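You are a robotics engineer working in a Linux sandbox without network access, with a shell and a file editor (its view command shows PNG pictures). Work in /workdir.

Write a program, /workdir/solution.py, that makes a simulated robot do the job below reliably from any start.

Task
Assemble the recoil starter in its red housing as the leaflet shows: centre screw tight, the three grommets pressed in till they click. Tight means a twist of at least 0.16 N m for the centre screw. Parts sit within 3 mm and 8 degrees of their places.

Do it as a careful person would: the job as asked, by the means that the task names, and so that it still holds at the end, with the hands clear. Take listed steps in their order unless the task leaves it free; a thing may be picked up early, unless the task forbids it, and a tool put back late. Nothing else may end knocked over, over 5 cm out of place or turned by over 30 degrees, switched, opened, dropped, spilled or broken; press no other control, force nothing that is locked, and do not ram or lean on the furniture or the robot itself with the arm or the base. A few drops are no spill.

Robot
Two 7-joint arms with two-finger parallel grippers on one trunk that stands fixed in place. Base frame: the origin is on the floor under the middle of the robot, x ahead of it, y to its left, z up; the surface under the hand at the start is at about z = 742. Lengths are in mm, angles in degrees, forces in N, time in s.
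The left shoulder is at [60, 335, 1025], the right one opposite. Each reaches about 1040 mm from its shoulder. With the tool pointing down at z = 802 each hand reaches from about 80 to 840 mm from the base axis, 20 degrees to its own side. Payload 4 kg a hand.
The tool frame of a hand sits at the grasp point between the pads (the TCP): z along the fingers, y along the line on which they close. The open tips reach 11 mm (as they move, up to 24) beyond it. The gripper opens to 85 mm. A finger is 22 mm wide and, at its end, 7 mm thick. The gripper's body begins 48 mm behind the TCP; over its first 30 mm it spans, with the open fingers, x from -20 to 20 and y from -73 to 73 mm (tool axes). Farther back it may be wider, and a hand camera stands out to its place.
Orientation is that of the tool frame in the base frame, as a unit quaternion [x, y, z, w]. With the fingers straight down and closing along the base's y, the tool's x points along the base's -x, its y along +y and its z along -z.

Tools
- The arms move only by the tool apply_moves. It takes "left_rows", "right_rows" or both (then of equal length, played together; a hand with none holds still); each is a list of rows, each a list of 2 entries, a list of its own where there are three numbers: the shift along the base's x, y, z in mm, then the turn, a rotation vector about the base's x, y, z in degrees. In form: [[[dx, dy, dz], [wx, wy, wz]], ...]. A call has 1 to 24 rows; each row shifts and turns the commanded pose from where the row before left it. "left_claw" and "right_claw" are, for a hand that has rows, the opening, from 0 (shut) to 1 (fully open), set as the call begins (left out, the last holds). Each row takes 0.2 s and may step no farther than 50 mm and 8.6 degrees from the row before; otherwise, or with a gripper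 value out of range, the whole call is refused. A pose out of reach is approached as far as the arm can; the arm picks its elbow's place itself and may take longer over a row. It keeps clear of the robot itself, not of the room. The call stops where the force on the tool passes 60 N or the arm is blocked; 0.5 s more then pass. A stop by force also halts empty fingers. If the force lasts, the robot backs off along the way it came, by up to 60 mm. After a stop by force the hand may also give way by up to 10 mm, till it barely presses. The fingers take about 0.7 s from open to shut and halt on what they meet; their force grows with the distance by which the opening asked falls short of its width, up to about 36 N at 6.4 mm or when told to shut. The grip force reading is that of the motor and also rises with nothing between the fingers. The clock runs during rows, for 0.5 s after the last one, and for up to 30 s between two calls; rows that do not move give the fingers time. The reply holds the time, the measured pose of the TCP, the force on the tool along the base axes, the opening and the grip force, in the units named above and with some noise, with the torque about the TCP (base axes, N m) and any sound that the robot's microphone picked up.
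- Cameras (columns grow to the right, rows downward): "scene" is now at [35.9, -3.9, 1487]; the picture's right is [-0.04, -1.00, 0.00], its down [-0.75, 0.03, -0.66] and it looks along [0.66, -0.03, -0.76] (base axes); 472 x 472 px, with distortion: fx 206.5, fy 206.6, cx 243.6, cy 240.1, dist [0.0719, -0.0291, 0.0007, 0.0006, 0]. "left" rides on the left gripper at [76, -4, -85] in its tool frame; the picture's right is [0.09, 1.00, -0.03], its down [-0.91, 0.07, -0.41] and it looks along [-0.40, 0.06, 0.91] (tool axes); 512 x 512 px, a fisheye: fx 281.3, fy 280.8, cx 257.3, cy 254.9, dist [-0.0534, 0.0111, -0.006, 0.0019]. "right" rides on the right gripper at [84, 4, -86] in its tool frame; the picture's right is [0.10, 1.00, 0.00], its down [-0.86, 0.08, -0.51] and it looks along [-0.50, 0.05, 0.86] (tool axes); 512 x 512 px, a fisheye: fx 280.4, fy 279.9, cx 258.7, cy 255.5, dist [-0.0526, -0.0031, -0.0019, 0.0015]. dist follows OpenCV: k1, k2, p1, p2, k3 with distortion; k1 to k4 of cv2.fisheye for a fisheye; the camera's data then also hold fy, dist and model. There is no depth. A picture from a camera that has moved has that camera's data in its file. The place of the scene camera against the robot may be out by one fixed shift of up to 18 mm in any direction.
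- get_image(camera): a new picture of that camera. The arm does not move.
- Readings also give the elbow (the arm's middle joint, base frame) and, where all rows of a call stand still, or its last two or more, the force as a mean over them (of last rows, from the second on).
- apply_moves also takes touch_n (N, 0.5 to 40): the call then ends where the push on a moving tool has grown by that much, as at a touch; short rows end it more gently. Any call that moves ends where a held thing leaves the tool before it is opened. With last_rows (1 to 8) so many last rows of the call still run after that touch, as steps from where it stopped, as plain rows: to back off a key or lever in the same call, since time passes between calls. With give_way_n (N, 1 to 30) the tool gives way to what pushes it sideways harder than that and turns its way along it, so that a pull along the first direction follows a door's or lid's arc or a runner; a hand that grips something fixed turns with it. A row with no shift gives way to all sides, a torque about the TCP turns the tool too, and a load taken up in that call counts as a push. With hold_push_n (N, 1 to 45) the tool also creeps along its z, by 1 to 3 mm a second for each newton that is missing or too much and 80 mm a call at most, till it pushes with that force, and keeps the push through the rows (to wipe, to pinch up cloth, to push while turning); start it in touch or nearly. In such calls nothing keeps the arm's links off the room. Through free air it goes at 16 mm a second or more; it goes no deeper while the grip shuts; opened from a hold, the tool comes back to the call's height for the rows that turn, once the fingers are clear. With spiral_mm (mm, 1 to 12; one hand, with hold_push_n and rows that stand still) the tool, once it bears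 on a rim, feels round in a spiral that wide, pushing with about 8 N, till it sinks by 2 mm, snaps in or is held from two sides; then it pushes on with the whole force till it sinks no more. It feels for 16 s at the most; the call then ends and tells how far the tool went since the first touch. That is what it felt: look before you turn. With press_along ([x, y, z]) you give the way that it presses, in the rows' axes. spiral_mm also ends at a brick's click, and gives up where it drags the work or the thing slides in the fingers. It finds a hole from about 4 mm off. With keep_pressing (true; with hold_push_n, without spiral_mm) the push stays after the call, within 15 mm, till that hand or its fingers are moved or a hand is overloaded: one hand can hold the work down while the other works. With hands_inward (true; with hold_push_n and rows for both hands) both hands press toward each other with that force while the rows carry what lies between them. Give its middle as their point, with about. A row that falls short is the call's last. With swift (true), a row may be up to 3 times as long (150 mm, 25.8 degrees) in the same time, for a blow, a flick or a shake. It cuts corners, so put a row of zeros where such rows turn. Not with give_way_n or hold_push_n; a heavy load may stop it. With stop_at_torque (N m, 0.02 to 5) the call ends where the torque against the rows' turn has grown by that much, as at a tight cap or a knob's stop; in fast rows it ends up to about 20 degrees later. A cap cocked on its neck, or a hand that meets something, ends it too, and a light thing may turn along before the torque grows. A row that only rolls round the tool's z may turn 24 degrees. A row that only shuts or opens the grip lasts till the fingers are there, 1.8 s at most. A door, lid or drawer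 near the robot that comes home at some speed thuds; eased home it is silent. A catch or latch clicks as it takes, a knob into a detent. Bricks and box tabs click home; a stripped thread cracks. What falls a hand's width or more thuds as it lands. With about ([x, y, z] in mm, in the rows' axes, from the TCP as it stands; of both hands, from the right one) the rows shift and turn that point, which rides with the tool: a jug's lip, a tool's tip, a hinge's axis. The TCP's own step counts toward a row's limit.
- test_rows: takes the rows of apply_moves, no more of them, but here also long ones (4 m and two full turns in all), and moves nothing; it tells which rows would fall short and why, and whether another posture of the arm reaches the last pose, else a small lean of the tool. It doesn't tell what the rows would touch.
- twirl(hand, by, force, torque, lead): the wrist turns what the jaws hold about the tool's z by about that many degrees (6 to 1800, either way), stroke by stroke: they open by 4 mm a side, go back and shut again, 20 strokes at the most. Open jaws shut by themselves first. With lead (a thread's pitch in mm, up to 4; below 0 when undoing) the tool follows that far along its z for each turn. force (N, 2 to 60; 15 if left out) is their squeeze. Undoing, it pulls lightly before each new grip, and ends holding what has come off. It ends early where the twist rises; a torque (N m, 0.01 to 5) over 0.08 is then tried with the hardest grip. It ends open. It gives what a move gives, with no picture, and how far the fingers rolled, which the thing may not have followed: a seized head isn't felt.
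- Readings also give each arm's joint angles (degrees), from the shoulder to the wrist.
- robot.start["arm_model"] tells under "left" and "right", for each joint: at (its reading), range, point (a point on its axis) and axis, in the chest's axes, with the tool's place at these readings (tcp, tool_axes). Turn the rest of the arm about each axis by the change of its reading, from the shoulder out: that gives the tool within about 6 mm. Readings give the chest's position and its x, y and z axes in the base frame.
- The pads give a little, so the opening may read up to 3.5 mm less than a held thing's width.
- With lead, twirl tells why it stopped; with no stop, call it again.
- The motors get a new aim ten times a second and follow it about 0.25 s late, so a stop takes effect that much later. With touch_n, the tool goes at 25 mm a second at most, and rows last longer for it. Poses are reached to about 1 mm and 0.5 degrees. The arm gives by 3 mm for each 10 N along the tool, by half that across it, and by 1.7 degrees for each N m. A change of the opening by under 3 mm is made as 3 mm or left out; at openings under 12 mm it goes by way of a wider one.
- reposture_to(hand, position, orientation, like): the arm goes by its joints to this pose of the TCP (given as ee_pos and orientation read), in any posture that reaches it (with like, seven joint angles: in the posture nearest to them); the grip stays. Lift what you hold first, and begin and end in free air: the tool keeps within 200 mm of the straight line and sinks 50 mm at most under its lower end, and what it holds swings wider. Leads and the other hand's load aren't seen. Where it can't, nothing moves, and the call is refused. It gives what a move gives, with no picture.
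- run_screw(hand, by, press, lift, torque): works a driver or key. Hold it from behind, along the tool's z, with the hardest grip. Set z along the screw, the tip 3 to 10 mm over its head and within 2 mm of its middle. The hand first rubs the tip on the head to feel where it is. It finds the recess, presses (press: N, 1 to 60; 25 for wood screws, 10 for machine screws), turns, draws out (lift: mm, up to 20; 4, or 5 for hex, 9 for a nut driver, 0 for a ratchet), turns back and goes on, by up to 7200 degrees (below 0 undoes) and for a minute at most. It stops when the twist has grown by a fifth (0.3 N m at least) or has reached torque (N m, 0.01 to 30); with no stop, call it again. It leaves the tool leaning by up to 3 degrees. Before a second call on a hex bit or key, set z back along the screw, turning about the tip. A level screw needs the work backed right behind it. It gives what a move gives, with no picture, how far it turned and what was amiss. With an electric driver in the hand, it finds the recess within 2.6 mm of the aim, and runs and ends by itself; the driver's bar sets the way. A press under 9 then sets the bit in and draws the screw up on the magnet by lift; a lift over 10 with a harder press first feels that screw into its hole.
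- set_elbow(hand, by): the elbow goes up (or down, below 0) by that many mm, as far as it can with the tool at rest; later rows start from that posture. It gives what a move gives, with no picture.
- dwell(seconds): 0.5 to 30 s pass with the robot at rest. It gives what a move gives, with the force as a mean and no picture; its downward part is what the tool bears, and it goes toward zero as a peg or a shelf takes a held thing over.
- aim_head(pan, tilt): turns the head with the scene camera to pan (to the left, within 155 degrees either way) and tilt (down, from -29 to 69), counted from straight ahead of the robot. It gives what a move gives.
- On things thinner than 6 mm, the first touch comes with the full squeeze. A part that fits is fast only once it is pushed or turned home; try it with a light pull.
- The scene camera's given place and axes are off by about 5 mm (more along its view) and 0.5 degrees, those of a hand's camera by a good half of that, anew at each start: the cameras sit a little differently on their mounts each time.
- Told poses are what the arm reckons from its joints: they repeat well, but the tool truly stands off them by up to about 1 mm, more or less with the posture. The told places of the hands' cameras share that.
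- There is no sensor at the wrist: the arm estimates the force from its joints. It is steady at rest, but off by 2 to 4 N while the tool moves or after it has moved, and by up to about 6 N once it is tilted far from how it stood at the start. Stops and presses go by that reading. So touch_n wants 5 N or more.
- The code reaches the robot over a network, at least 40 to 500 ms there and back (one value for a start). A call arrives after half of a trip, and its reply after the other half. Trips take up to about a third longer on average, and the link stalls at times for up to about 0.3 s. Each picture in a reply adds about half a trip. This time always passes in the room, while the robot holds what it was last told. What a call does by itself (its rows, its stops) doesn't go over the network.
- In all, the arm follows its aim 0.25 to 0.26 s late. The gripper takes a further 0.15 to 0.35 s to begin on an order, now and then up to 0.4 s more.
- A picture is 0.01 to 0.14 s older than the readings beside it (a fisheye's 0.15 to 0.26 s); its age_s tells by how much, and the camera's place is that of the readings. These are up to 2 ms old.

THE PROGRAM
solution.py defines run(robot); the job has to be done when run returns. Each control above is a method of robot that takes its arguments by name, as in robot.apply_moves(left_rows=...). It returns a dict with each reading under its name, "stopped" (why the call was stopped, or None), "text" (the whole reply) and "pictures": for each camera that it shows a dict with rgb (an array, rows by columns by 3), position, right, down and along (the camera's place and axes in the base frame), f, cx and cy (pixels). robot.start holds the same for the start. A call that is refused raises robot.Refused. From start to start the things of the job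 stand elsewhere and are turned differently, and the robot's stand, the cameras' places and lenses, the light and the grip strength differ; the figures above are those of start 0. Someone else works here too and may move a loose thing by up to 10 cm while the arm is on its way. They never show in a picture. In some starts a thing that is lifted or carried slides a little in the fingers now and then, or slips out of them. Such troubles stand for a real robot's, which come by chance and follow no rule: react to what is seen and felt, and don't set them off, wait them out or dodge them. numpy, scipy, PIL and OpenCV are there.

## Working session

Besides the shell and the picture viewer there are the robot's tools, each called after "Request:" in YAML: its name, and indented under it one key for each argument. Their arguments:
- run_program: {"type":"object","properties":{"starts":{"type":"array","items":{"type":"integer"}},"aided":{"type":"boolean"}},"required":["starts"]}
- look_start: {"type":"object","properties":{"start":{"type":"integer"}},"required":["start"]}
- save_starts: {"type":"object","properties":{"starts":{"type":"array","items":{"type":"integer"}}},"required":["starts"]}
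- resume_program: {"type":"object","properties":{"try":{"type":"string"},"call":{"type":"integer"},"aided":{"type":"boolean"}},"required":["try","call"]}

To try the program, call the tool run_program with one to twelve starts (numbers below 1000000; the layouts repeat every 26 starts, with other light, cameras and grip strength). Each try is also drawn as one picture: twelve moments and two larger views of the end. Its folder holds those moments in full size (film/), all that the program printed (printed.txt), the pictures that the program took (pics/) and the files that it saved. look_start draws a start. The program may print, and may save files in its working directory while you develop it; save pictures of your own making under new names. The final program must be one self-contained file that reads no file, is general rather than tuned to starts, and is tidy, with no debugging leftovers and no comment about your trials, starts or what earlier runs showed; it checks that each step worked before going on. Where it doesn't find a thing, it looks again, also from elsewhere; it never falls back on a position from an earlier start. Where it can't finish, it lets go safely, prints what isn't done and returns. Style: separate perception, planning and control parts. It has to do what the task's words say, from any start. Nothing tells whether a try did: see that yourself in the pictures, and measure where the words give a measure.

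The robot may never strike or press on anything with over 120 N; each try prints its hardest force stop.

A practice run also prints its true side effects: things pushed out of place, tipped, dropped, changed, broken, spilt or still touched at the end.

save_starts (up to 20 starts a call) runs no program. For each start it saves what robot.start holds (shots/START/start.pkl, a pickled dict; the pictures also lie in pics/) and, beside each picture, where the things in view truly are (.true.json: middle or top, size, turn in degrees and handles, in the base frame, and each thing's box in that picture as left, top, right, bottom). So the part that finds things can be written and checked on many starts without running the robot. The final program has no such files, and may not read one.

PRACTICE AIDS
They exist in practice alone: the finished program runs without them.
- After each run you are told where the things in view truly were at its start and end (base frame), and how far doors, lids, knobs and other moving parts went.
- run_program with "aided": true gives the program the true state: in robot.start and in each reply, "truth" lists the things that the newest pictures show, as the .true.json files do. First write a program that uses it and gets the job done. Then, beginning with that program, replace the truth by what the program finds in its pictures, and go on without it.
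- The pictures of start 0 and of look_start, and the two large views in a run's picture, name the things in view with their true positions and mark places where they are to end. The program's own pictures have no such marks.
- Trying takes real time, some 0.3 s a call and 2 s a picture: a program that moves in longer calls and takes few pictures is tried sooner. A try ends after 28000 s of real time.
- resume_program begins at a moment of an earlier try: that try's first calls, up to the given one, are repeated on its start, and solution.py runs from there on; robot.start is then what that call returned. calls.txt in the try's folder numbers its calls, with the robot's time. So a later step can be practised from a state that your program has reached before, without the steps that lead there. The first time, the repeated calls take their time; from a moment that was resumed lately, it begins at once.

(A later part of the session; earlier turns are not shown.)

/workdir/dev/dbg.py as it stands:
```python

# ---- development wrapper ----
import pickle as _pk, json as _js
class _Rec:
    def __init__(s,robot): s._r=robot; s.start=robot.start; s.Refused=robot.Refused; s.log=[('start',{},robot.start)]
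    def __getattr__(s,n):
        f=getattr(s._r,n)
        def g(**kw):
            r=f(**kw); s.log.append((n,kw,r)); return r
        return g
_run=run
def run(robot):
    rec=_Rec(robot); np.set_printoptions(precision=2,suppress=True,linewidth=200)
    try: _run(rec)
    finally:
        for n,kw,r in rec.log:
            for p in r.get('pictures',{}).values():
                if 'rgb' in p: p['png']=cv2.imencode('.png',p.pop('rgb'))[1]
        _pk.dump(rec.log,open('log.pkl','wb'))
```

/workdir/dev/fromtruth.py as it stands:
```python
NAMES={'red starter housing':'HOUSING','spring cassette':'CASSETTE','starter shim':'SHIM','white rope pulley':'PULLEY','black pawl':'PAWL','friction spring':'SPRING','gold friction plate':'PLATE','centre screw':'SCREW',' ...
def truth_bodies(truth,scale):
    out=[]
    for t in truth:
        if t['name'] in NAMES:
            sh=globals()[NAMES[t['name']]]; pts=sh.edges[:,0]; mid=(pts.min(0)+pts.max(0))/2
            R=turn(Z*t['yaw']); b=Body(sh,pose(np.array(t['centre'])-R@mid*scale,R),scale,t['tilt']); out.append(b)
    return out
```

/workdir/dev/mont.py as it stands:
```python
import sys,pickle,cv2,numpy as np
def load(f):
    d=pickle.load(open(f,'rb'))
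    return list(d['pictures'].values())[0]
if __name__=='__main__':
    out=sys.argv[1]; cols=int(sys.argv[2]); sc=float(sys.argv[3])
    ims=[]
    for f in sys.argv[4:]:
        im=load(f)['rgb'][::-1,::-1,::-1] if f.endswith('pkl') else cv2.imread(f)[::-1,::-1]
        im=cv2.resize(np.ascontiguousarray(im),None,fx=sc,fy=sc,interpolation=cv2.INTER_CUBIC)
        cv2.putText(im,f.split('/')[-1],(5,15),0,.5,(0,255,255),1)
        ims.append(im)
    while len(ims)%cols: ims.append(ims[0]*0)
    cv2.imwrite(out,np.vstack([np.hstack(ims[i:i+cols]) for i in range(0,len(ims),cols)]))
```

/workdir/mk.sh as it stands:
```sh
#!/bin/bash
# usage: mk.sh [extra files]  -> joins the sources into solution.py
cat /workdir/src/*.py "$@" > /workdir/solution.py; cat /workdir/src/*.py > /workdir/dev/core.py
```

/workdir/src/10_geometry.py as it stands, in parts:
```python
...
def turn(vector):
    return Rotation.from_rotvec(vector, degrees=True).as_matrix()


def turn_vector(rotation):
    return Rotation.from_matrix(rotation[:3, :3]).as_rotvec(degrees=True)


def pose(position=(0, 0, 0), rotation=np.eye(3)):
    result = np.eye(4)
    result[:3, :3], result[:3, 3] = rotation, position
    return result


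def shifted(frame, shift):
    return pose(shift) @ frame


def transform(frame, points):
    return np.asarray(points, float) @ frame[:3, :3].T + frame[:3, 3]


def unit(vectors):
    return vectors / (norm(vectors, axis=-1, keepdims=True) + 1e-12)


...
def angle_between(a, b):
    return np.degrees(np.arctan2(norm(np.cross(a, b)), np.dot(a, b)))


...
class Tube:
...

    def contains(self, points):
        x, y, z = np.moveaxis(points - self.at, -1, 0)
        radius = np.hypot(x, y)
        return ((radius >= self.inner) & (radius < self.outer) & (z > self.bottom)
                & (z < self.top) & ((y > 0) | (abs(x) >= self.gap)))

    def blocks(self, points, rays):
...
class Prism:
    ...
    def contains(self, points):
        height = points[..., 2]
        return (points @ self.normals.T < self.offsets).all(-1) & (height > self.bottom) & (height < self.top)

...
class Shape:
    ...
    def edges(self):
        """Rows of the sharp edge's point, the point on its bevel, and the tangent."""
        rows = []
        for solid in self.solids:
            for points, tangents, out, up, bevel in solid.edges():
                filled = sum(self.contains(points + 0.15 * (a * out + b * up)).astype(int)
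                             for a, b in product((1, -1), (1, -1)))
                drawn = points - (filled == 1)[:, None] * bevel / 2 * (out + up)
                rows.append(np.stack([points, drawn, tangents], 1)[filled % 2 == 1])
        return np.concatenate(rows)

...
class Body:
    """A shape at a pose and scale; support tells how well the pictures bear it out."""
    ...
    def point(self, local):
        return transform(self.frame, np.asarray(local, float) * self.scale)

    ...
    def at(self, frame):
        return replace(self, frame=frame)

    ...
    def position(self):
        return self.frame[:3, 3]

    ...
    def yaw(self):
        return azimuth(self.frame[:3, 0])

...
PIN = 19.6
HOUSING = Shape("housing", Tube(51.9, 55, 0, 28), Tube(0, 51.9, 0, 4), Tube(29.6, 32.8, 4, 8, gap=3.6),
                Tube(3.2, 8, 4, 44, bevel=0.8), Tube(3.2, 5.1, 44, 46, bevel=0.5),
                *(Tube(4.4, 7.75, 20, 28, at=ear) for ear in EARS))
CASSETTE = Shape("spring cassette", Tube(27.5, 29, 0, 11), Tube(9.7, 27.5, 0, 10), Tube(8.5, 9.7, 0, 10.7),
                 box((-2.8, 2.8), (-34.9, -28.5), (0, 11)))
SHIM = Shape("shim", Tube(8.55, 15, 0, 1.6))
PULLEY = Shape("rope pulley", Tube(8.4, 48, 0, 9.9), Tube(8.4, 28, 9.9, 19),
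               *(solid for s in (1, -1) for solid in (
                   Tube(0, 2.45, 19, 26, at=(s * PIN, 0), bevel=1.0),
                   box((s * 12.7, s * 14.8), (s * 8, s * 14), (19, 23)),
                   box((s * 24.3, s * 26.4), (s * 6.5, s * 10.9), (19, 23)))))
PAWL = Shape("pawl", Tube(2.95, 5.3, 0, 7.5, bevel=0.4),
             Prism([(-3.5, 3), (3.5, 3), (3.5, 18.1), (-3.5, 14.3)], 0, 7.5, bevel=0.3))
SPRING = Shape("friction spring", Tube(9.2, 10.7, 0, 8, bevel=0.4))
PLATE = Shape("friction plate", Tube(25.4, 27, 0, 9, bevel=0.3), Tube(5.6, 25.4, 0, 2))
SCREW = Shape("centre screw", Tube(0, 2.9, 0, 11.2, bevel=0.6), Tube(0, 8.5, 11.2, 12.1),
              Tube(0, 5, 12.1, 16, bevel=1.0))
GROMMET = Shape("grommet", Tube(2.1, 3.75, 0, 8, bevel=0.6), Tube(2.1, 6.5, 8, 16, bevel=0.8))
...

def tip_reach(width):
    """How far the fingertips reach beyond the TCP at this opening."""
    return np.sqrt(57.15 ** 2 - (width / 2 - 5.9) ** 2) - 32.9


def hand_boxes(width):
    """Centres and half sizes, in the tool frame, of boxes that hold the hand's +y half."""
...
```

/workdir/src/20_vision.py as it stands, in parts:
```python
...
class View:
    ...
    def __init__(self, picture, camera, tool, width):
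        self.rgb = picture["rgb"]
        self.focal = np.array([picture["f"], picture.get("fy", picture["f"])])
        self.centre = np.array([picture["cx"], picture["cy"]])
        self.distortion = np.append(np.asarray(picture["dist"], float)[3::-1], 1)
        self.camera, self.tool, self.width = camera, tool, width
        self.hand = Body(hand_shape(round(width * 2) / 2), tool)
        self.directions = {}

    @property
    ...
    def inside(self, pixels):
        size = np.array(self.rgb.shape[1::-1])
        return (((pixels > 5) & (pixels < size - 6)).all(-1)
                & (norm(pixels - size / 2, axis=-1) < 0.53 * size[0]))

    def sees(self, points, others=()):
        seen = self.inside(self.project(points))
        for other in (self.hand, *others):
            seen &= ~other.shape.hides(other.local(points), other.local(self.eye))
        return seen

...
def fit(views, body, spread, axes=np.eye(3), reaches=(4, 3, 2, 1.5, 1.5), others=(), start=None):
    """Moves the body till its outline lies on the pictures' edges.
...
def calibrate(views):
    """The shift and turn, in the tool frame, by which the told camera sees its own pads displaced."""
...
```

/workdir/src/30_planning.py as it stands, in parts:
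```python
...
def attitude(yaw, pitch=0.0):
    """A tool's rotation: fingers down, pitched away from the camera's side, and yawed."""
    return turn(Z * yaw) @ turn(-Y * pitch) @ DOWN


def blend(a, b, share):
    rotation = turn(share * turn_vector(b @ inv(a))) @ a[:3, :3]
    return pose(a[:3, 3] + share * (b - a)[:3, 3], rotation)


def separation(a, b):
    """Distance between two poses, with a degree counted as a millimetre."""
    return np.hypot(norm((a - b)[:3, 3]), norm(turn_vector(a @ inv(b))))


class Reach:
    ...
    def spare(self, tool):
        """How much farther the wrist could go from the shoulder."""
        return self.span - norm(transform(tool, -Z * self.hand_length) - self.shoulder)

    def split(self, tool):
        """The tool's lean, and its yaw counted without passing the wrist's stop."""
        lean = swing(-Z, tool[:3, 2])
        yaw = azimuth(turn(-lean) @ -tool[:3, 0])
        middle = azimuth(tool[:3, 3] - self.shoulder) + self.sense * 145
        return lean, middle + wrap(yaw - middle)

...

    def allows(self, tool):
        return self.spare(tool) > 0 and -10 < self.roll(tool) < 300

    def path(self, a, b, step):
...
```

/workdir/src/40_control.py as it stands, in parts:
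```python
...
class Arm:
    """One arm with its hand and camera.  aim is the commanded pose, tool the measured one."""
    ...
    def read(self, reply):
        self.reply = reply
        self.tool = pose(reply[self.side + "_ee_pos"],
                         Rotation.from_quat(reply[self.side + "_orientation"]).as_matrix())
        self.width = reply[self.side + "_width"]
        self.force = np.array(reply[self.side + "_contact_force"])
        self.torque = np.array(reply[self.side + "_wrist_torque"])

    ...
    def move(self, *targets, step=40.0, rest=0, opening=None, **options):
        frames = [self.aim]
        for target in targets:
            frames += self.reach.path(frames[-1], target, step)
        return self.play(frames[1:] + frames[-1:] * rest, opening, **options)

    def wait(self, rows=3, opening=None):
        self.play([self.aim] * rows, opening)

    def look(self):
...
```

View /tmp/a.png

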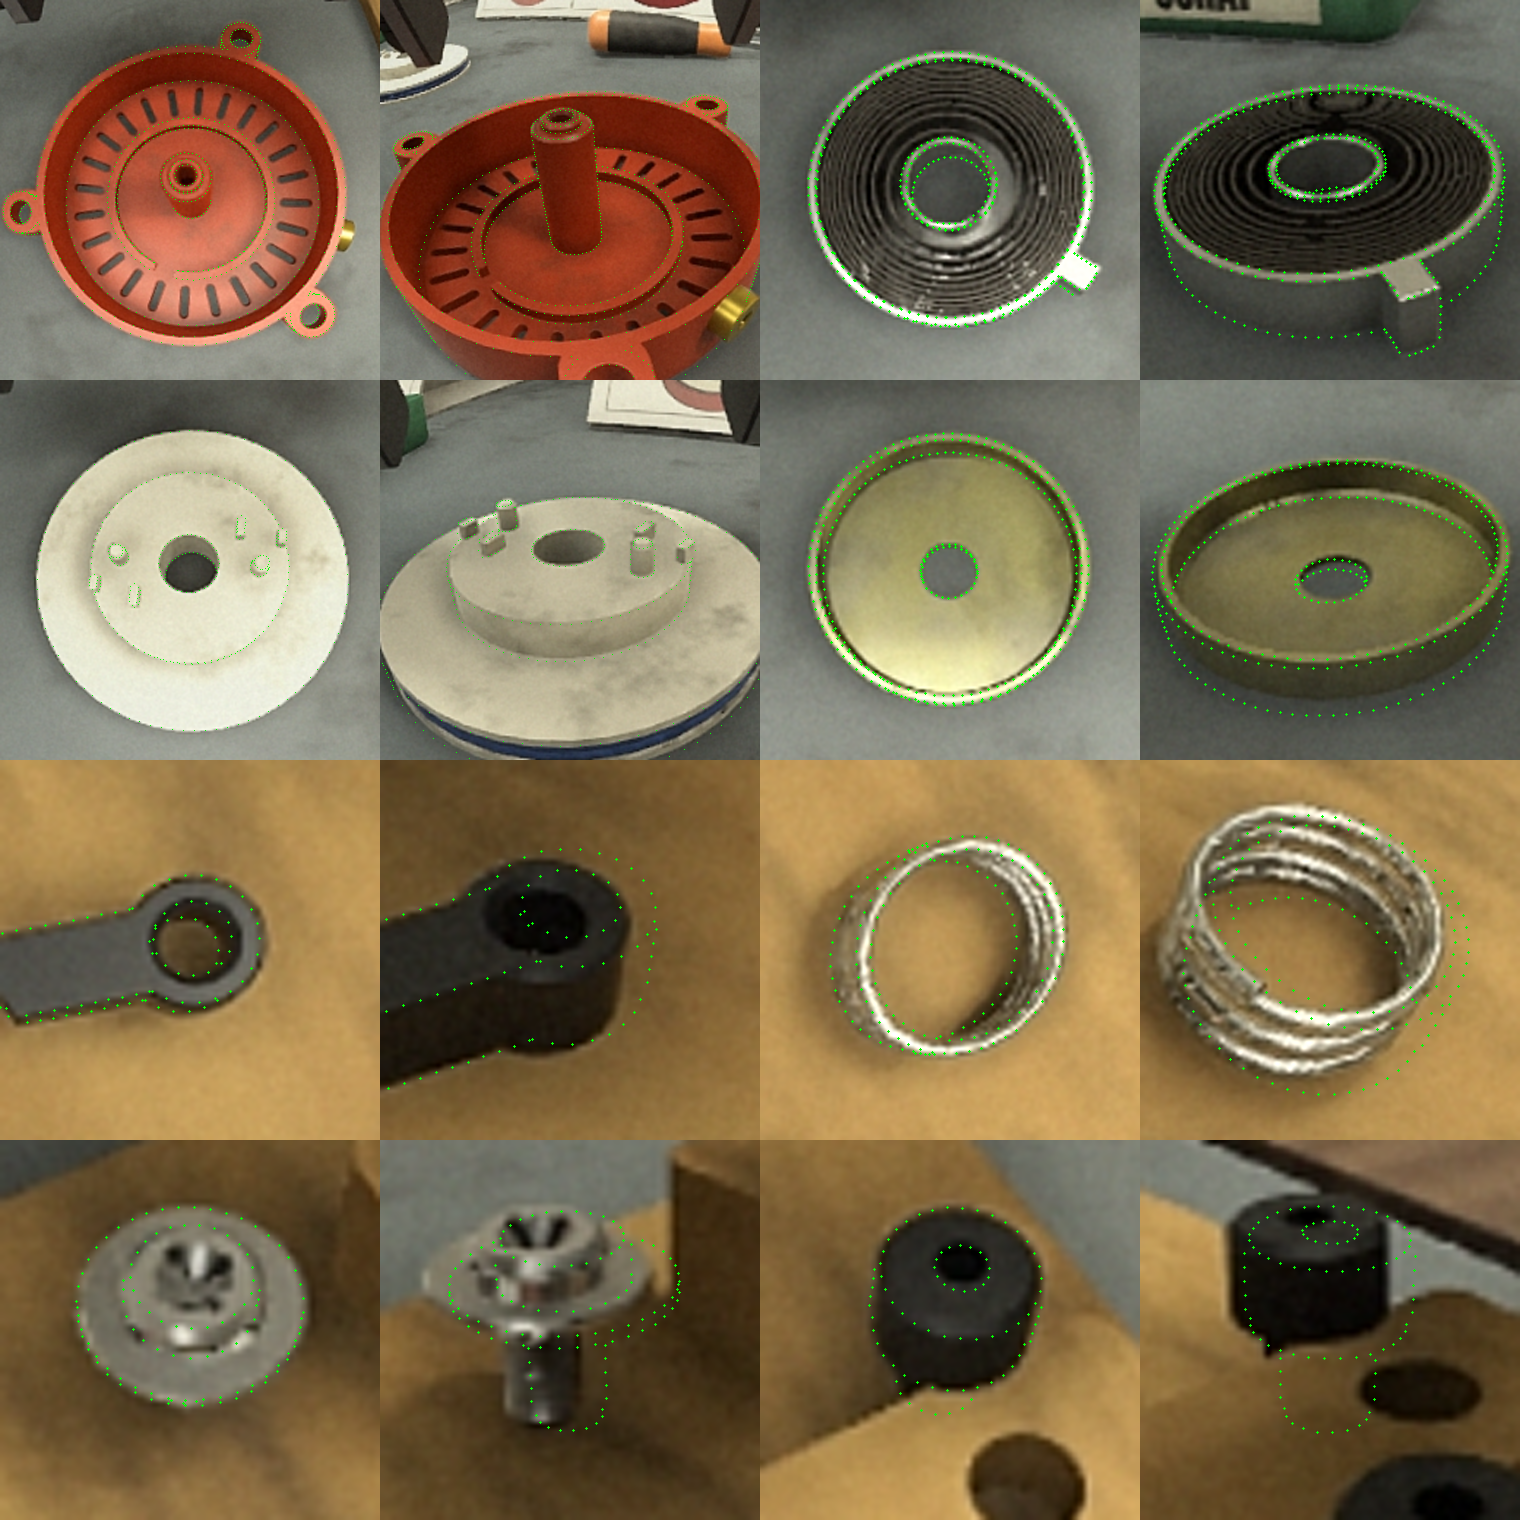

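```bash
cd /workdir && python - <<'E'
import re
p='src/10_geometry.py'; s=open(p).read()
s=s.replace('''    def contains(self, points):
        x, y, z = np.moveaxis(points - self.at, -1, 0)
        radius = np.hypot(x, y)
        return ((radius >= self.inner) & (radius < self.outer) & (z > self.bottom)
                & (z < self.top) & ((y > 0) | (abs(x) >= self.gap)))
''','''    def distance(self, points):
        """About how far the points lie outside; negative inside."""
        x, y, z = np.moveaxis(points - self.at, -1, 0)
        radius = np.hypot(x, y)
        return np.max([self.inner - radius, radius - self.outer, self.bottom - z, z - self.top,
                       np.minimum(-y, self.gap - abs(x))], 0)
''')
s=s.replace('''    def contains(self, points):
        height = points[..., 2]
        return (points @ self.normals.T < self.offsets).all(-1) & (height > self.bottom) & (height < self.top)
''','''    def distance(self, points):
        height = points[..., 2]
        return np.max([(points @ self.normals.T - self.offsets).max(-1), self.bottom - height, height - self.top], 0)
''')
s=s.replace('''                filled = sum(self.contains(points + 0.15 * (a * out + b * up)).astype(int)
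                             for a, b in product((1, -1), (1, -1)))''','''                filled = sum(self.distance(points + 0.15 * (a * out + b * up)) < 0
                             for a, b in product((1, -1), (1, -1)))''')
s=s.replace('''    def contains(self, points):
        return np.any([solid.contains(points) for solid in self.solids], 0)
''','''    def distance(self, points):
        return np.min([solid.distance(points) for solid in self.solids], 0)
''')
s=s.replace('''def transform(frame, points):''','''def turned(frame, vector, pivot):
    """The frame turned by a rotation vector about a point."""
    return pose(pivot, turn(vector)) @ shifted(frame, -np.asarray(pivot))


def transform(frame, points):''')
open(p,'w').write(s)

p='src/30_planning.py'; s=open(p).read()
s=s.replace('''    def allows(self, tool):
        return self.spare(tool) > 0 and -10 < self.roll(tool) < 300
''','''    def leaned(self, tool, pivot=None):
        """The pose itself, or leaned toward the shoulder by as little as brings it within reach."""
        pivot = tips(tool) if pivot is None else pivot
        axis = unit(np.cross(pivot - self.shoulder, Z))
        for _ in range(200):
            if self.spare(tool) >= 0:
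                break
            tool = turned(tool, 0.25 * axis, pivot)
        return tool

    def effort(self, tool):
        """How awkward a pose is for the arm."""
        roll = self.roll(tool)
        if not -10 < roll < 305:
            return np.inf
        camera_ahead = max(0, tool[0, 0])
        return ((max(0, -self.spare(tool)) / 9) ** 2 + (angle_between(-Z, tool[:3, 2]) / 14) ** 2
                + ((roll - 40) / 170) ** 2 + camera_ahead * max(0, tool[0, 3] - 620) / 30)
''')
s=s.replace('''def blend(a, b, share):''','''def tips(tool):
    return transform(tool, 24 * Z)


def blend(a, b, share):''')
s+='''@dataclass(frozen=True)
class Pinch:
    """A way to hold a part: the point between the fingertips, the width, and the tool's yaw."""
    centre: tuple
    width: float
    yaw: float = 0.0
    cost: float = 0.0


PINCHES = {
    CASSETTE: [Pinch((0, 0, 5.3), 58, yaw, abs(yaw - 90) / 100) for yaw in (45, 70, 90, 110, 135, 270)],
    SHIM: [Pinch((0, 0, -depth), 30, 0, cost) for depth, cost in ((3, 0), (2, 1), (1, 4), (0, 12), (-0.5, 30))],
    PULLEY: [Pinch((0, 0, 12), 56, yaw) for yaw in (0, 30, 60, 85, 140, 180, 240)],
    PAWL: [Pinch((1.24, 6.43, 1.8), 23.6, yaw) for yaw in (-11, 169)],
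    SPRING: [Pinch((0, 0, 2), 21.4)],
    PLATE: [Pinch((0, 0, 2), 54)],
    SCREW: [Pinch((0, 0, 12.9), 10)],
    GROMMET: [Pinch((0, 0, 10), 13), Pinch((0, 0, 11.5), 13, 0, 2)],
}
KEYED = (HOUSING, CASSETTE, PULLEY, PAWL)


@dataclass(frozen=True, eq=False)
class Grasp:
    """A planned hold: the tool's poses for picking and for placing, and the jaws' widths."""
    cost: float
    pick: np.ndarray = None
    place: np.ndarray = None
    width: float = 0.0
    opening: float = 0.0


class Surroundings:
    """The things round a part that the hand has to keep clear of."""

    def __init__(self, part, others, floor):
        self.part, self.floor = part, floor
        self.others = [other for other in others if other.shape.distance(other.local(part.middle)) < 60]
        cloud = np.concatenate([np.zeros((0, 3)), *(other.cloud for other in self.others)])
        self.cloud = cloud[norm(cloud - part.middle, axis=1) < 75]

    def clearance(self, tool, width, opening):
        """The least gap round the hand while its jaws move between the two widths."""
        own = transform(inv(tool), self.part.cloud)
        points = np.concatenate([transform(inv(tool), self.cloud), own[abs(own[:, 1]) > width / 2 + 0.3]])
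        points[:, 1] = abs(points[:, 1])
        centres, halves = np.concatenate([hand_boxes(width), hand_boxes(opening), CAMERA_BOX], 1)
        beyond = abs(points[:, None] - centres) - halves
        gaps = norm(np.maximum(beyond, 0), axis=2) + np.minimum(beyond.max(2), 0)
        corners = (centres + halves * CORNERS[:, None]).reshape(-1, 3)
        corners = transform(tool, np.concatenate([corners, corners * (1, -1, 1)]))
        return min(gaps.min(initial=np.inf), corners[:, 2].min() - self.floor,
                   *(other.shape.distance(other.local(corners)).min() for other in self.others))

    def best_tool(self, reach, grip, width, opening, limit):
        """The cheapest tool pose that has the part in this grip, with its cost."""
        spins = (0,) if self.part.shape in KEYED else range(0, 360, 10)
        tools = [self.part.frame @ pose(rotation=turn(Z * spin)) @ grip for spin in spins]
        best = None
        for effort, tool in sorted(((reach.effort(tool), tool) for tool in tools), key=lambda pair: pair[0]):
            if effort >= limit:
                break
            cost = effort + 12 * np.exp(-self.clearance(tool, width, opening) / 0.7)
            if cost < limit:
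                limit, best = cost, tool
        return (np.inf if best is None else limit), best


def plan_grasp(reach, source, target):
    """The cheapest grasp that takes the part from one of the surroundings to the other."""
    part, best = source.part, Grasp(300.0)
    for pinch, pitch, offset, play in product(PINCHES[part.shape], (0, 7, -7, 14, -14, 22, -22, 32, -32, -45, -60),
                                              (0, 4, -4, 7, -7), (9, 5)):
        width = pinch.width * part.scale
        cost = pinch.cost + (offset / 6) ** 2 + (9 - play) / 2
        grip = (pose(np.multiply(pinch.centre, part.scale), attitude(pinch.yaw, pitch))
                @ pose((offset, 0, -tip_reach(width))))
        tools = []
        for surroundings in (source, target):
            if cost < best.cost:
                extra, tool = surroundings.best_tool(reach, grip, width, width + play, best.cost - cost)
                cost += extra
                tools.append(tool)
        if cost < best.cost:
            best = Grasp(cost, *tools, width, width + play)
    return best


'''
open(p,'w').write(s)
p='src/10_geometry.py'; s=open(p).read()
s=s.replace('''def tip_reach(width):''','''CORNERS = np.array(list(product((1, -1), repeat=3)))
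CAMERA_BOX = ([(80, 0, -100)], [(24, 24, 24)])


def tip_reach(width):''')
open(p,'w').write(s)
E
cat > dev/exp2.py <<'E'
exec_truth=True
def settle(arm,target,lift=5):
    aim=target
    for k in range(4):
        arm.move(shifted(aim,Z*lift),step=15); arm.move(aim,step=2,rest=2)
        miss=tips(arm.tool)-tips(target)
        print('   settle',k,miss,turn_vector(arm.tool@inv(target)))
        if norm(miss[:2])<0.25: break
        aim=target@inv(arm.tool)@aim
def travel(arm,target,floor,opening=None):
    up=lambda f:arm.reach.leaned(shifted(f,Z*max(0,floor+85-tips(f)[2])))
    arm.move(up(arm.aim),up(target),arm.reach.leaned(target),rest=2,opening=opening)
def study(arm,near,floor,opening=None):
    f=unit(-near[:3,0]*(1,1,0)); s=np.cross(Z,f)
    high=shifted(near,Z*max(0,floor+75-tips(near)[2]))
    c=[shifted(high,d) for d in (70*f,50*f+40*s,50*f-40*s,60*s,-60*s,-50*f)]
    far=max(c,key=lambda t:min(0,arm.reach.spare(t)))
    travel(arm,far,floor,opening); a=arm.look()
    arm.move(arm.reach.leaned(high),arm.reach.leaned(near),rest=2)
    return [a,arm.look()]
def run(robot):
    import time
    L,R=Arm(robot,'left'),Arm(robot,'right')
    T={}
    def upd():
        for t in robot.log[-1][2].get('truth',[]): T[(t['name'],tuple(t['centre']))]=t
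    upd()
    for arm in (L,R):
        y=arm.reach.sense
        arm.move(pose([560,y*230,950],attitude(0)),rest=2); vs=[]
        for w in (85,65,45):
            arm.wait(6,w); vs.append(arm.look()); upd()
        E,errs,w=calibrate(vs); print(np.array(errs),np.array(w)**(1/6)); arm.correction=inv(E)
        arm.move(pose([420,y*380,1000],attitude(0)))
    T=list(T.values()); h=[t for t in T if 'starter housing' in t['name']][0]
    scale=h['size'][0]/122.9; floor=h['foot_top_z'][0]
    B=truth_bodies(T,scale); housing=[b for b in B if b.shape is HOUSING][0]; loose=[b for b in B if b is not housing]
    fitted=[]; last=None
    for shape,seat,lead in [(CASSETTE,pose(Z*4),40),(PULLEY,pose(Z*15),29),(PAWL,pose((PIN,0,34)),7),(PAWL,pose((-PIN,0,34),turn(Z*180)),7),(SPRING,pose(Z*34),10),(PLATE,pose(Z*44),2),(SCREW,pose(Z*34.8),11.2)]:
        part=[b for b in loose if b.shape is shape][0]; loose.remove(part)
        seat=pose(seat[:3,3]*scale,seat[:3,:3]); lead*=scale
        built=lambda:[b.at(housing.frame@b.frame) for b in fitted]
        def plan(arm): return plan_grasp(arm.reach,Surroundings(part,loose+[housing],part.position[2]),Surroundings(part.at(housing.frame@seat),built()+[housing],floor))
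        t=time.time(); plans={a:plan(a) for a in (L,R)}
        arm=min(plans,key=lambda a:plans[a].cost-a.reach.sense*part.position[1]/100); g=plans[arm]
        print('=====',shape.name,arm.side,[p.cost for p in plans.values()],arm.reach.split(g.pick),arm.reach.split(g.place),time.time()-t,'call',len(robot.log))
        if last and last is not arm: travel(last,pose([420,last.reach.sense*380,1000],attitude(0)),floor)
        last=arm
        vs=study(arm,shifted(g.pick,Z*25),floor,g.opening+25)
        p0=part; print(' free',fit(vs,part,(3,3,3,.3,.3,3,2)).scale)
        part=fit(vs,part,(3,3,2,.3,.3,3)); print(' part',part.position-p0.position,part.yaw-p0.yaw,part.support)
        pick=arm.reach.leaned(part.frame@inv(p0.frame)@g.pick)
        arm.wait(1,g.opening); settle(arm,shifted(pick,Z*9))
        st=arm.move(shifted(arm.aim,-Z*(tips(arm.tool)-tips(pick))[2]),step=2,touch_n=6); print(' down',st,tips(arm.tool)-tips(pick),arm.force)
        arm.wait(6,0); print(' width',arm.width,g.width,arm.force,arm.reply[arm.side+'_grip_force'])
        v=arm.look(); p1=part
        local=inv(v.tool)@part.frame; c=transform(local@inv(p0.frame)@g.pick,Z*tip_reach(g.width)); part=part.at(v.tool@shifted(local,-Y*c[1]))
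        part=fit([v],part,(1,.5,.4,.5,2,3),v.tool[:3,:3]); print(' held',c,(part.position-p1.position)@v.tool[:3,:3],turn_vector(part.frame@inv(p1.frame))@v.tool[:3,:3],part.support)
        hold=inv(v.tool)@part.frame
        arm.move(arm.reach.leaned(shifted(arm.aim,Z*20)),step=5)
        vs=study(arm,shifted(g.place,Z*(lead+8)),floor)
        v=vs[1]; p1=part.at(v.tool@hold); part=fit([v],p1,(1,.5,.4,.5,2,3),v.tool[:3,:3]); print(' held',(part.position-p1.position)@v.tool[:3,:3],turn_vector(part.frame@inv(p1.frame))@v.tool[:3,:3],part.support,arm.width)
        hold=inv(v.tool)@part.frame
        for v in vs: v.held=[part.at(v.tool@hold)]
        h0=housing; print(' free',fit(vs,housing,(3,3,3,.3,.3,3,2),others=built()).scale)
        housing=fit(vs,housing,(3,3,2,.3,.3,3),others=built()); print(' housing',housing.position-h0.position,housing.yaw-h0.yaw,housing.tilt,housing.support)
        goal=housing.frame@seat
        if shape is PAWL:
            q0=built()[1]; q=fit(vs,q0,(1,1,1,.3,.3,4),others=[housing]+built()[2:]); print(' pulley',q.position-q0.position,q.yaw-q0.yaw,q.support)
            goal=q.frame@inv(q0.frame)@goal
        spins=(0,) if shape in KEYED else range(360)
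        place=min((goal@pose(rotation=turn(Z*a))@inv(hold) for a in spins),key=lambda t:separation(t,g.place))
        place=shifted(arm.reach.leaned(shifted(place,Z*lead),goal[:3,3]+Z*lead),-Z*lead)
        settle(arm,shifted(place,Z*(lead+2))); arm.look()
        st=arm.move(shifted(arm.aim,-Z*(lead+5)),step=1.5,touch_n=6); print(' insert',st,tips(arm.tool)-tips(place),arm.force,arm.torque,'call',len(robot.log))
        print(arm.reply['text'][:300])
        arm.look()
        if shape is SCREW: break
        arm.wait(5,g.opening); arm.move(arm.reach.leaned(shifted(arm.aim,Z*30)),step=10,rest=2); arm.look()
        fitted.append(Body(shape,seat,scale))
E
./mk.sh dev/fromtruth.py dev/exp2.py dev/dbg.py
python - <<'E'
p='/workdir/src/20_vision.py'; s=open(p).read()
s=s.replace("        self.directions = {}\n","        self.held = []\n        self.directions = {}\n").replace("for other in (self.hand, *others):","for other in (self.hand, *self.held, *others):")
open(p,'w').write(s)
E
./mk.sh dev/fromtruth.py dev/exp2.py dev/dbg.py; python -c "import solution"
```

```text
(no output)
```

Request:
run_program:
  starts: [53]
  aided: true

```text
start 53: the program ran to its end; ended at 358 s after 236 calls; force stops 0; side effects: none; picture: runs/008_start53/film.png
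truly, at the start (base frame, mm): red starter housing middle [540.0, 53.0, 762.0], turned -114.0 degrees; spring cassette middle [534.0, 364.0, 745.0], turned -40.0 degrees; starter shim middle [590.0, -65.0, 756.0], turned -86.0 degrees; white rope pulley middle [619.0, 250.0, 752.0], turned -99.0 degrees; black pawl middle [681.0, -50.0, 753.0], turned 9.0 degrees; black pawl middle [638.0, -84.0, 753.0], turned -15.0 degrees; friction spring middle [609.0, -111.0, 753.0], turned -121.0 degrees; gold friction plate middle [489.0, 195.0, 744.0], turned -75.0 degrees; centre screw middle [676.0, -101.0, 757.0], turned -84.0 degrees; rubber grommet middle [523.0, -65.0, 758.0], turned -87.0 degrees; rubber grommet middle [509.0, -123.0, 757.0], turned -107.0 degrees; rubber grommet middle [542.0, -141.0, 757.0], turned -82.0 degrees; new filter middle [492.0, 475.0, 764.0], turned -56.0 degrees; scrap tray middle [657.0, 447.0, 755.0], turned -80.0 degrees; cross screwdriver middle [726.0, 45.0, 754.0], turned -74.0 degrees; orange ring nut middle [619.0, -321.0, 750.0], turned -37.0 degrees
truly, at the end (base frame, mm): red starter housing middle [539.0, 53.0, 762.0], turned -114.0 degrees; starter shim middle [590.0, -65.0, 756.0], turned -86.0 degrees; white rope pulley middle [533.0, 55.0, 766.0], turned -114.0 degrees; gold friction plate middle [532.0, 55.0, 786.0], turned -94.0 degrees; rubber grommet middle [523.0, -65.0, 758.0], turned -87.0 degrees; rubber grommet middle [509.0, -123.0, 757.0], turned -107.0 degrees; rubber grommet middle [542.0, -141.0, 757.0], turned -82.0 degrees; cross screwdriver middle [726.0, 45.0, 754.0], turned -74.0 degrees; new filter middle [492.0, 475.0, 764.0], turned -56.0 degrees; recoil starter leaflet middle [888.0, 105.0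, 882.0], turned -85.0 degrees; scrap tray middle [657.0, 447.0, 755.0], turned -80.0 degrees; orange ring nut middle [619.0, -321.0, 750.0], turned -37.0 degrees; grey hose tail middle [724.0, -323.0, 762.0], turned -121.0 degrees
3050109078
 part [ 0.45 -0.32  0.27] 0.0011754105579768748 0.8344695270061493
   settle 0 [0.32 1.88 0.3 ] [ 0.32 -0.19 -0.04]
   settle 1 [-0.22 -0.6  -0.1 ] [-0.34  0.14  0.07]
   settle 2 [0.04 0.09 0.4 ] [ 0.11  0.24 -0.04]
 down False [ 0.03  0.04 -1.1 ] [-1.8  0.3 -0.3]
 width 51.6 52.286411716842956 [-1.6  0.6 -1.2] 30.5
 held [ 0.23 -0.24 19.66] [-0.79  0.31  0.1 ] [ 0.04  0.2  -0.01] 0.60786372423172
 held [-0.19  0.04  0.07] [-0.11 -0.48 -0.02] 0.5853568911552429 51.6
 free 0.9653348948503202
 housing [ 0.05  0.24 -0.87] 0.38923926585144386 0.20038705966394965 0.810643196105957
   settle 0 [ 0.3   1.33 -0.49] [ 0.03 -0.05  0.18]
   settle 1 [ 0.    0.43 -0.19] [ 0.03 -0.05 -0.28]
   settle 2 [ 0.35 -0.27  0.41] [0.02 0.06 0.18]
   settle 3 [-1.25  0.33 -0.49] [0.02 0.06 0.18]
 insert True [-0.65  0.03  0.65] [ 0.  -0.8 -0.5] [0.23 0.08 0.03] call 204
time: 306.7
left_ee_pos: [532.0, 55.3, 803.9]
left_orientation: [-0.059, 0.998, 0.002, -0.005]
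left_contact_force: [0.0, -0.8, -0.5]
left_wrist_torque: [0.23, 0.08, 0.03]
left_width: 51.6
left_grip_force: 30.4
left_joint angles: [5.6, 56.9, -48.0, 81.5, 44.6, 62.1, 111.2]
left_elbow: [409.0, 303.2, 
===== centre screw right [np.float64(19.149079532807292), np.float64(7.937707798484692)] (array([ 0., -0.,  0.]), np.float64(-24.000000000000014)) (array([-0.03,  0.2 ,  0.  ]), np.float64(-3.423988546823921)) 4.335397958755493 call 208
 free 0.9630739403713879
 part [ 1.11 -0.54  0.44] -0.0009322627214203294 0.683948814868927
   settle 0 [-0.71  0.37 -1.92] [ 0.08 -0.27 -0.37]
   settle 1 [-0.08 -0.04 -0.02] [-0.19  0.14  0.1 ]
 down False [0.27 0.35 2.48] [-1.1 -1.   2.8]
 width 0.0 9.6826688364524 [ 0.1 -0.5  3.1] 21.2
 held [ 0.6  -0.58 26.72] [0.   0.58 0.  ] [-0. -0. -0.] 0.0
 held [0. 0. 0.] [-0.  0. -0.] 0.0 0.0
 free 0.969753043018634
 housing [ 0.09 -0.17  0.72] -0.41143047720279924 0.2326134409684609 0.7923970222473145
   settle 0 [-1.06  0.23 -0.34] [-0.15 -0.08 -0.35]
   settle 1 [0.49 0.08 0.16] [ 0.19 -0.21  0.11]
   settle 2 [-0.35 -0.31  0.06] [-0.02  0.37  0.11]
   settle 3 [-0.21  0.18 -0.44] [ 0.19 -0.21  0.11]
 insert False [-0.31  0.38 -3.3 ] [ 0.  -0.4  0.4] [ 0.16 -0.14 -0.02] call 236
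time: 357.6
left_ee_pos: [419.8, 381.3, 999.4]
left_orientation: [-0.002, 1.0, 0.003, 0.001]
left_contact_force: [-2.0, 0.5, -0.7]
left_wrist_torque: [0.02, -0.17, -0.01]
left_width: 61.6
left_grip_force: 0.0
left_joint angles: [-60.9, 28.0, -76.4, 102.3, 28.8, 72.8, 156.8]
left_elbow: [144.0, 503.0
```

```bash
cd /workdir && grep -v "^left_\|^time" runs/008_start53/printed.txt | cut -c1-220
```

```text
[[ 4.51 -2.64 -1.45  0.17 -0.03  0.09]
 [ 4.6  -2.65 -1.61  0.2  -0.06  0.12]
 [ 4.72 -2.63 -1.69  0.22 -0.13  0.07]] [0.94 0.97 0.96]
[[ 2.82 -0.8  -4.06  0.13 -0.05 -0.04]
 [ 2.86 -0.82 -4.22  0.13 -0.17  0.02]
 [ 3.02 -0.85 -4.31  0.1  -0.07  0.01]] [0.98 0.94 0.95]
===== spring cassette left [np.float64(2.0354456398374445), np.float64(20.05193551972205)] (array([ 0., -0.,  0.]), np.float64(49.999999999999986)) (array([ 0., -0.,  0.]), np.float64(-24.000000000000014)) 0.243954658508
 free 0.9604054289741187
 part [ 0.67 -0.17  0.38] -0.2745179425493163 0.816356748342514
   settle 0 [-0.01  0.24  0.14] [ 0.29  0.09 -0.18]
 down False [-0.11 -0.06  0.44] [-3.6  1.  -0.6]
 width 56.0 56.15947925142392 [-3.6  1.2 -0.6] 30.3
 held [-0.1  -0.25 20.23] [-0.74  0.25  0.98] [ 0.1  -0.35 -0.24] 0.7867921590805054
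 held [-0.32  0.09  0.22] [ 0.05 -0.29 -0.3 ] 0.8700043559074402 56.0
 free 0.9603309012542969
 housing [-0.27 -0.1  -0.54] 0.57404435095971 0.6729987668529306 0.7161051332950592
   settle 0 [-0.49  0.17  0.24] [ 0.16 -0.02  0.12]
   settle 1 [ 0.01  0.27 -0.36] [ 0.16 -0.02  0.12]
   settle 2 [ 0.17  0.06 -0.36] [-0.34 -0.14 -0.34]
 insert True [ 0.35 -0.31 -0.53] [-0.9 -1.1  0.7] [ 0.22 -0.05 -0.03] call 41
===== rope pulley left [np.float64(0.016354674727168755), np.float64(3.096518573088937)] (array([ 0., -0.,  0.]), np.float64(41.0)) (array([-0.13,  0.66,  0.  ]), np.float64(26.57220405179868)) 0.14260315895080566 call 4
 free 0.9606206667423861
 part [1.02 0.24 0.22] -0.26911689827582563 0.8051233887672424
   settle 0 [-0.9   0.02  0.08] [ 0.24  0.22 -0.24]
   settle 1 [-0.03  0.34 -0.12] [-0.19  0.06  0.23]
   settle 2 [ 0.35 -0.3   0.28] [-0.03 -0.37  0.23]
   settle 3 [-0.57 -0.38 -0.42] [-0.23  0.17 -0.24]
 down False [-0.07 -0.08 -0.92] [-0.2  0.2 -0.8]
 width 54.0 54.22294548413343 [-0.4  1.3 -0.6] 30.6
 held [ 0.08  0.32 20.02] [-0.13 -0.25  0.67] [ 0.06 -0.09  0.07] 0.7866475582122803
 held [ 0.04  0.   -0.01] [ 0.01  0.11 -0.11] 0.8119309544563293 54.0
 free 0.9628290647588339
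 housing [-0.08 -0.52 -0.01] -0.10078706770423196 0.7020276627275913 0.7301843464374542
   settle 0 [-0.66  0.16 -0.47] [ 0.24 -0.06 -0.22]
   settle 1 [-0.06 -0.16 -0.26] [-0.29  0.17  0.01]
 insert False [-0.02 -0.11 -0.09] [-2.4  0.2  1.5] [ 0.25 -0.16  0.15] call 72
===== pawl right [np.float64(7.653089659227507), np.float64(2.962482394519223)] (array([ 0., -0.,  0.]), np.float64(-2.0000000000000284)) (array([-0.52,  0.47,  0.  ]), np.float64(-124.52801387490138)) 0.1126890182495117
 free 0.9572139346928187
 part [ 0.43 -0.53 -0.26] -1.5250820027334182 0.7764644920825958
   settle 0 [0.01 0.88 0.26] [ 0.09 -0.24 -0.03]
   settle 1 [ 0.41 -0.32 -0.24] [ 0.09 -0.24 -0.03]
   settle 2 [ 0.17 -0.11 -0.64] [-0.12  0.34 -0.03]
 down False [0.27 0.19 0.36] [-0.4 -1.1 -0.7]
 width 22.8 22.851098454027664 [-0.4 -1.2 -0.3] 30.5
 held [ 0.15 -0.17 24.38] [-0.2   0.36  0.04] [ 0.04 -2.69  0.14] 0.5729285478591919
 held [-0.07 -0.03  0.09] [ 0.02 -0.07  0.24] 0.5751038193702698 22.8
 free 0.9660966793838375
 housing [-0.24 -0.14  0.37] -0.20236515490678642 0.17851664431003636 0.7780108451843262
 pulley [ 0.38 -0.21  0.92] -0.2900943045245583 0.5969445705413818
   settle 0 [ 0.64 -0.03 -0.01] [-0.22  0.29 -0.31]
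   settle 1 [ 0.49  0.01 -0.3 ] [ 0.09 -0.33  0.29]
   settle 2 [-0.13 -0.26 -0.51] [-0.07 -0.28  0.19]
   settle 3 [-0.2  -0.04  0.39] [ 0.24  0.4  -0.3 ]
 insert False [-0.1   0.56 -0.93] [-1.  -1.6  3.7] [ 0.34 -0.06 -0.13] call 106
===== pawl left [np.float64(2.575811215822889), np.float64(4.902097735297457)] (array([ 0., -0.,  0.]), np.float64(-26.0)) (array([-0.17,  0.04,  0.  ]), np.float64(55.270941694530066)) 0.14846515655517578 call 110
 free 0.9692932426037789
 part [-0.46  0.38 -0.53] 0.2925538727117445 0.819600522518158
   settle 0 [-0.2   0.87  0.14] [ 0.11 -0.11 -0.17]
   settle 1 [-0.   -0.13 -0.36] [ 0.11 -0.11 -0.17]
 down False [0.31 0.62 0.64] [ 0.   0.1 -1.3]
 width 22.8 22.851098454027664 [ 0.3  0.1 -1. ] 30.5
 held [ 0.1  -0.56 24.44] [0.24 1.05 0.01] [ 0.04 -1.06  0.13] 0.6796531081199646
 held [ 0.01 -0.16  0.06] [ 0.05 -0.66  0.59] 0.5474627614021301 22.8
 free 0.9710053062545371
 housing [ 0.29  0.07 -0.52] 0.2653258408991235 0.10426645969790274 0.8039239645004272
 pulley [ 0.4  -0.01  0.09] 0.770459545077756 0.8039661645889282
   settle 0 [0.24 1.47 0.11] [ 0.18  0.13 -0.04]
   settle 1 [-0.16  0.07 -0.09] [ 0.18  0.13 -0.04]
 insert True [ 0.54 -0.13  0.59] [-1.6  2.1 -2.4] [-0.36  0.11  0.03] call 134
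===== friction spring right [np.float64(1.5992797253043314), np.float64(1.7428570491892308)] (array([ 0., -0.,  0.]), np.float64(-21.00000000000003)) (array([-0.05,  0.09,  0.  ]), np.float64(-93.46382836387528)) 0.59388
 free 0.9707052936938216
 part [0.71 0.05 0.19] -0.0010624762589799275 0.7518973052501678
   settle 0 [-0.37  0.68 -1.03] [-0.11 -0.24 -0.09]
   settle 1 [ 0.34 -0.57 -0.23] [ 0.01 -0.26 -0.09]
   settle 2 [-0.48  0.52  0.57] [-0.25  0.25  0.02]
   settle 3 [ 0.26  0.04 -0.93] [ 0.27 -0.08  0.02]
 down False [0.46 0.24 0.67] [-1.1 -0.6  0. ]
 width 20.4 20.720911310008134 [-1.  -0.8  0.1] 31.0
 held [ 0.47 -0.15 24.93] [-0.75  0.43  0.03] [-0.1  -3.9  -0.25] 0.41957029700279236
 held [-0.47 -0.16 -0.08] [-0.01 -2.21 -0.04] 0.45836740732192993 20.4
 free 0.9652489994765747
 housing [-0.19  0.05  0.72] -0.34928737227150464 0.3576360748853519 0.7627713978290558
   settle 0 [-0.22  0.48 -1.59] [-0.42 -0.08  0.09]
   settle 1 [ 0.5  -0.12  0.14] [ 0.31  0.17 -0.3 ]
   settle 2 [-0.62  0.38  0.22] [-0.18  0.14  0.35]
   settle 3 [ 0.23 -0.39  0.02] [-0.1  -0.39 -0.25]
 insert False [0.8  0.37 0.02] [0.6 0.2 4.4] [ 0.17 -0.05  0.17] call 170
===== friction plate left [np.float64(0.7796949306290573), np.float64(0.7799518284847453)] (array([ 0., -0.,  0.]), np.float64(25.0)) (array([ 0.33, -0.14,  0.  ]), np.float64(6.1869394538578035)) 0.2516672611236572 call
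 free 0.9648263050109078
 part [ 0.45 -0.32  0.27] 0.0011754105579768748 0.8344695270061493
   settle 0 [0.32 1.88 0.3 ] [ 0.32 -0.19 -0.04]
   settle 1 [-0.22 -0.6  -0.1 ] [-0.34  0.14  0.07]
   settle 2 [0.04 0.09 0.4 ] [ 0.11  0.24 -0.04]
 down False [ 0.03  0.04 -1.1 ] [-1.8  0.3 -0.3]
 width 51.6 52.286411716842956 [-1.6  0.6 -1.2] 30.5
 held [ 0.23 -0.24 19.66] [-0.79  0.31  0.1 ] [ 0.04  0.2  -0.01] 0.60786372423172
 held [-0.19  0.04  0.07] [-0.11 -0.48 -0.02] 0.5853568911552429 51.6
 free 0.9653348948503202
 housing [ 0.05  0.24 -0.87] 0.38923926585144386 0.20038705966394965 0.810643196105957
   settle 0 [ 0.3   1.33 -0.49] [ 0.03 -0.05  0.18]
   settle 1 [ 0.    0.43 -0.19] [ 0.03 -0.05 -0.28]
   settle 2 [ 0.35 -0.27  0.41] [0.02 0.06 0.18]
   settle 3 [-1.25  0.33 -0.49] [0.02 0.06 0.18]
 insert True [-0.65  0.03  0.65] [ 0.  -0.8 -0.5] [0.23 0.08 0.03] call 204
===== centre screw right [np.float64(19.149079532807292), np.float64(7.937707798484692)] (array([ 0., -0.,  0.]), np.float64(-24.000000000000014)) (array([-0.03,  0.2 ,  0.  ]), np.float64(-3.423988546823921)) 4.33539795
 free 0.9630739403713879
 part [ 1.11 -0.54  0.44] -0.0009322627214203294 0.683948814868927
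   settle 0 [-0.71  0.37 -1.92] [ 0.08 -0.27 -0.37]
   settle 1 [-0.08 -0.04 -0.02] [-0.19  0.14  0.1 ]
 down False [0.27 0.35 2.48] [-1.1 -1.   2.8]
 width 0.0 9.6826688364524 [ 0.1 -0.5  3.1] 21.2
 held [ 0.6  -0.58 26.72] [0.   0.58 0.  ] [-0. -0. -0.] 0.0
 held [0. 0. 0.] [-0.  0. -0.] 0.0 0.0
 free 0.969753043018634
 housing [ 0.09 -0.17  0.72] -0.41143047720279924 0.2326134409684609 0.7923970222473145
   settle 0 [-1.06  0.23 -0.34] [-0.15 -0.08 -0.35]
   settle 1 [0.49 0.08 0.16] [ 0.19 -0.21  0.11]
   settle 2 [-0.35 -0.31  0.06] [-0.02  0.37  0.11]
   settle 3 [-0.21  0.18 -0.44] [ 0.19 -0.21  0.11]
 insert False [-0.31  0.38 -3.3 ] [ 0.  -0.4  0.4] [ 0.16 -0.14 -0.02] call 236
```

```bash
cd /workdir/dev && python mont.py /tmp/a.png 8 0.45 $(ls ../runs/008_start53/pics/*.png | tail -n +10)
```

```text
(no output)
```

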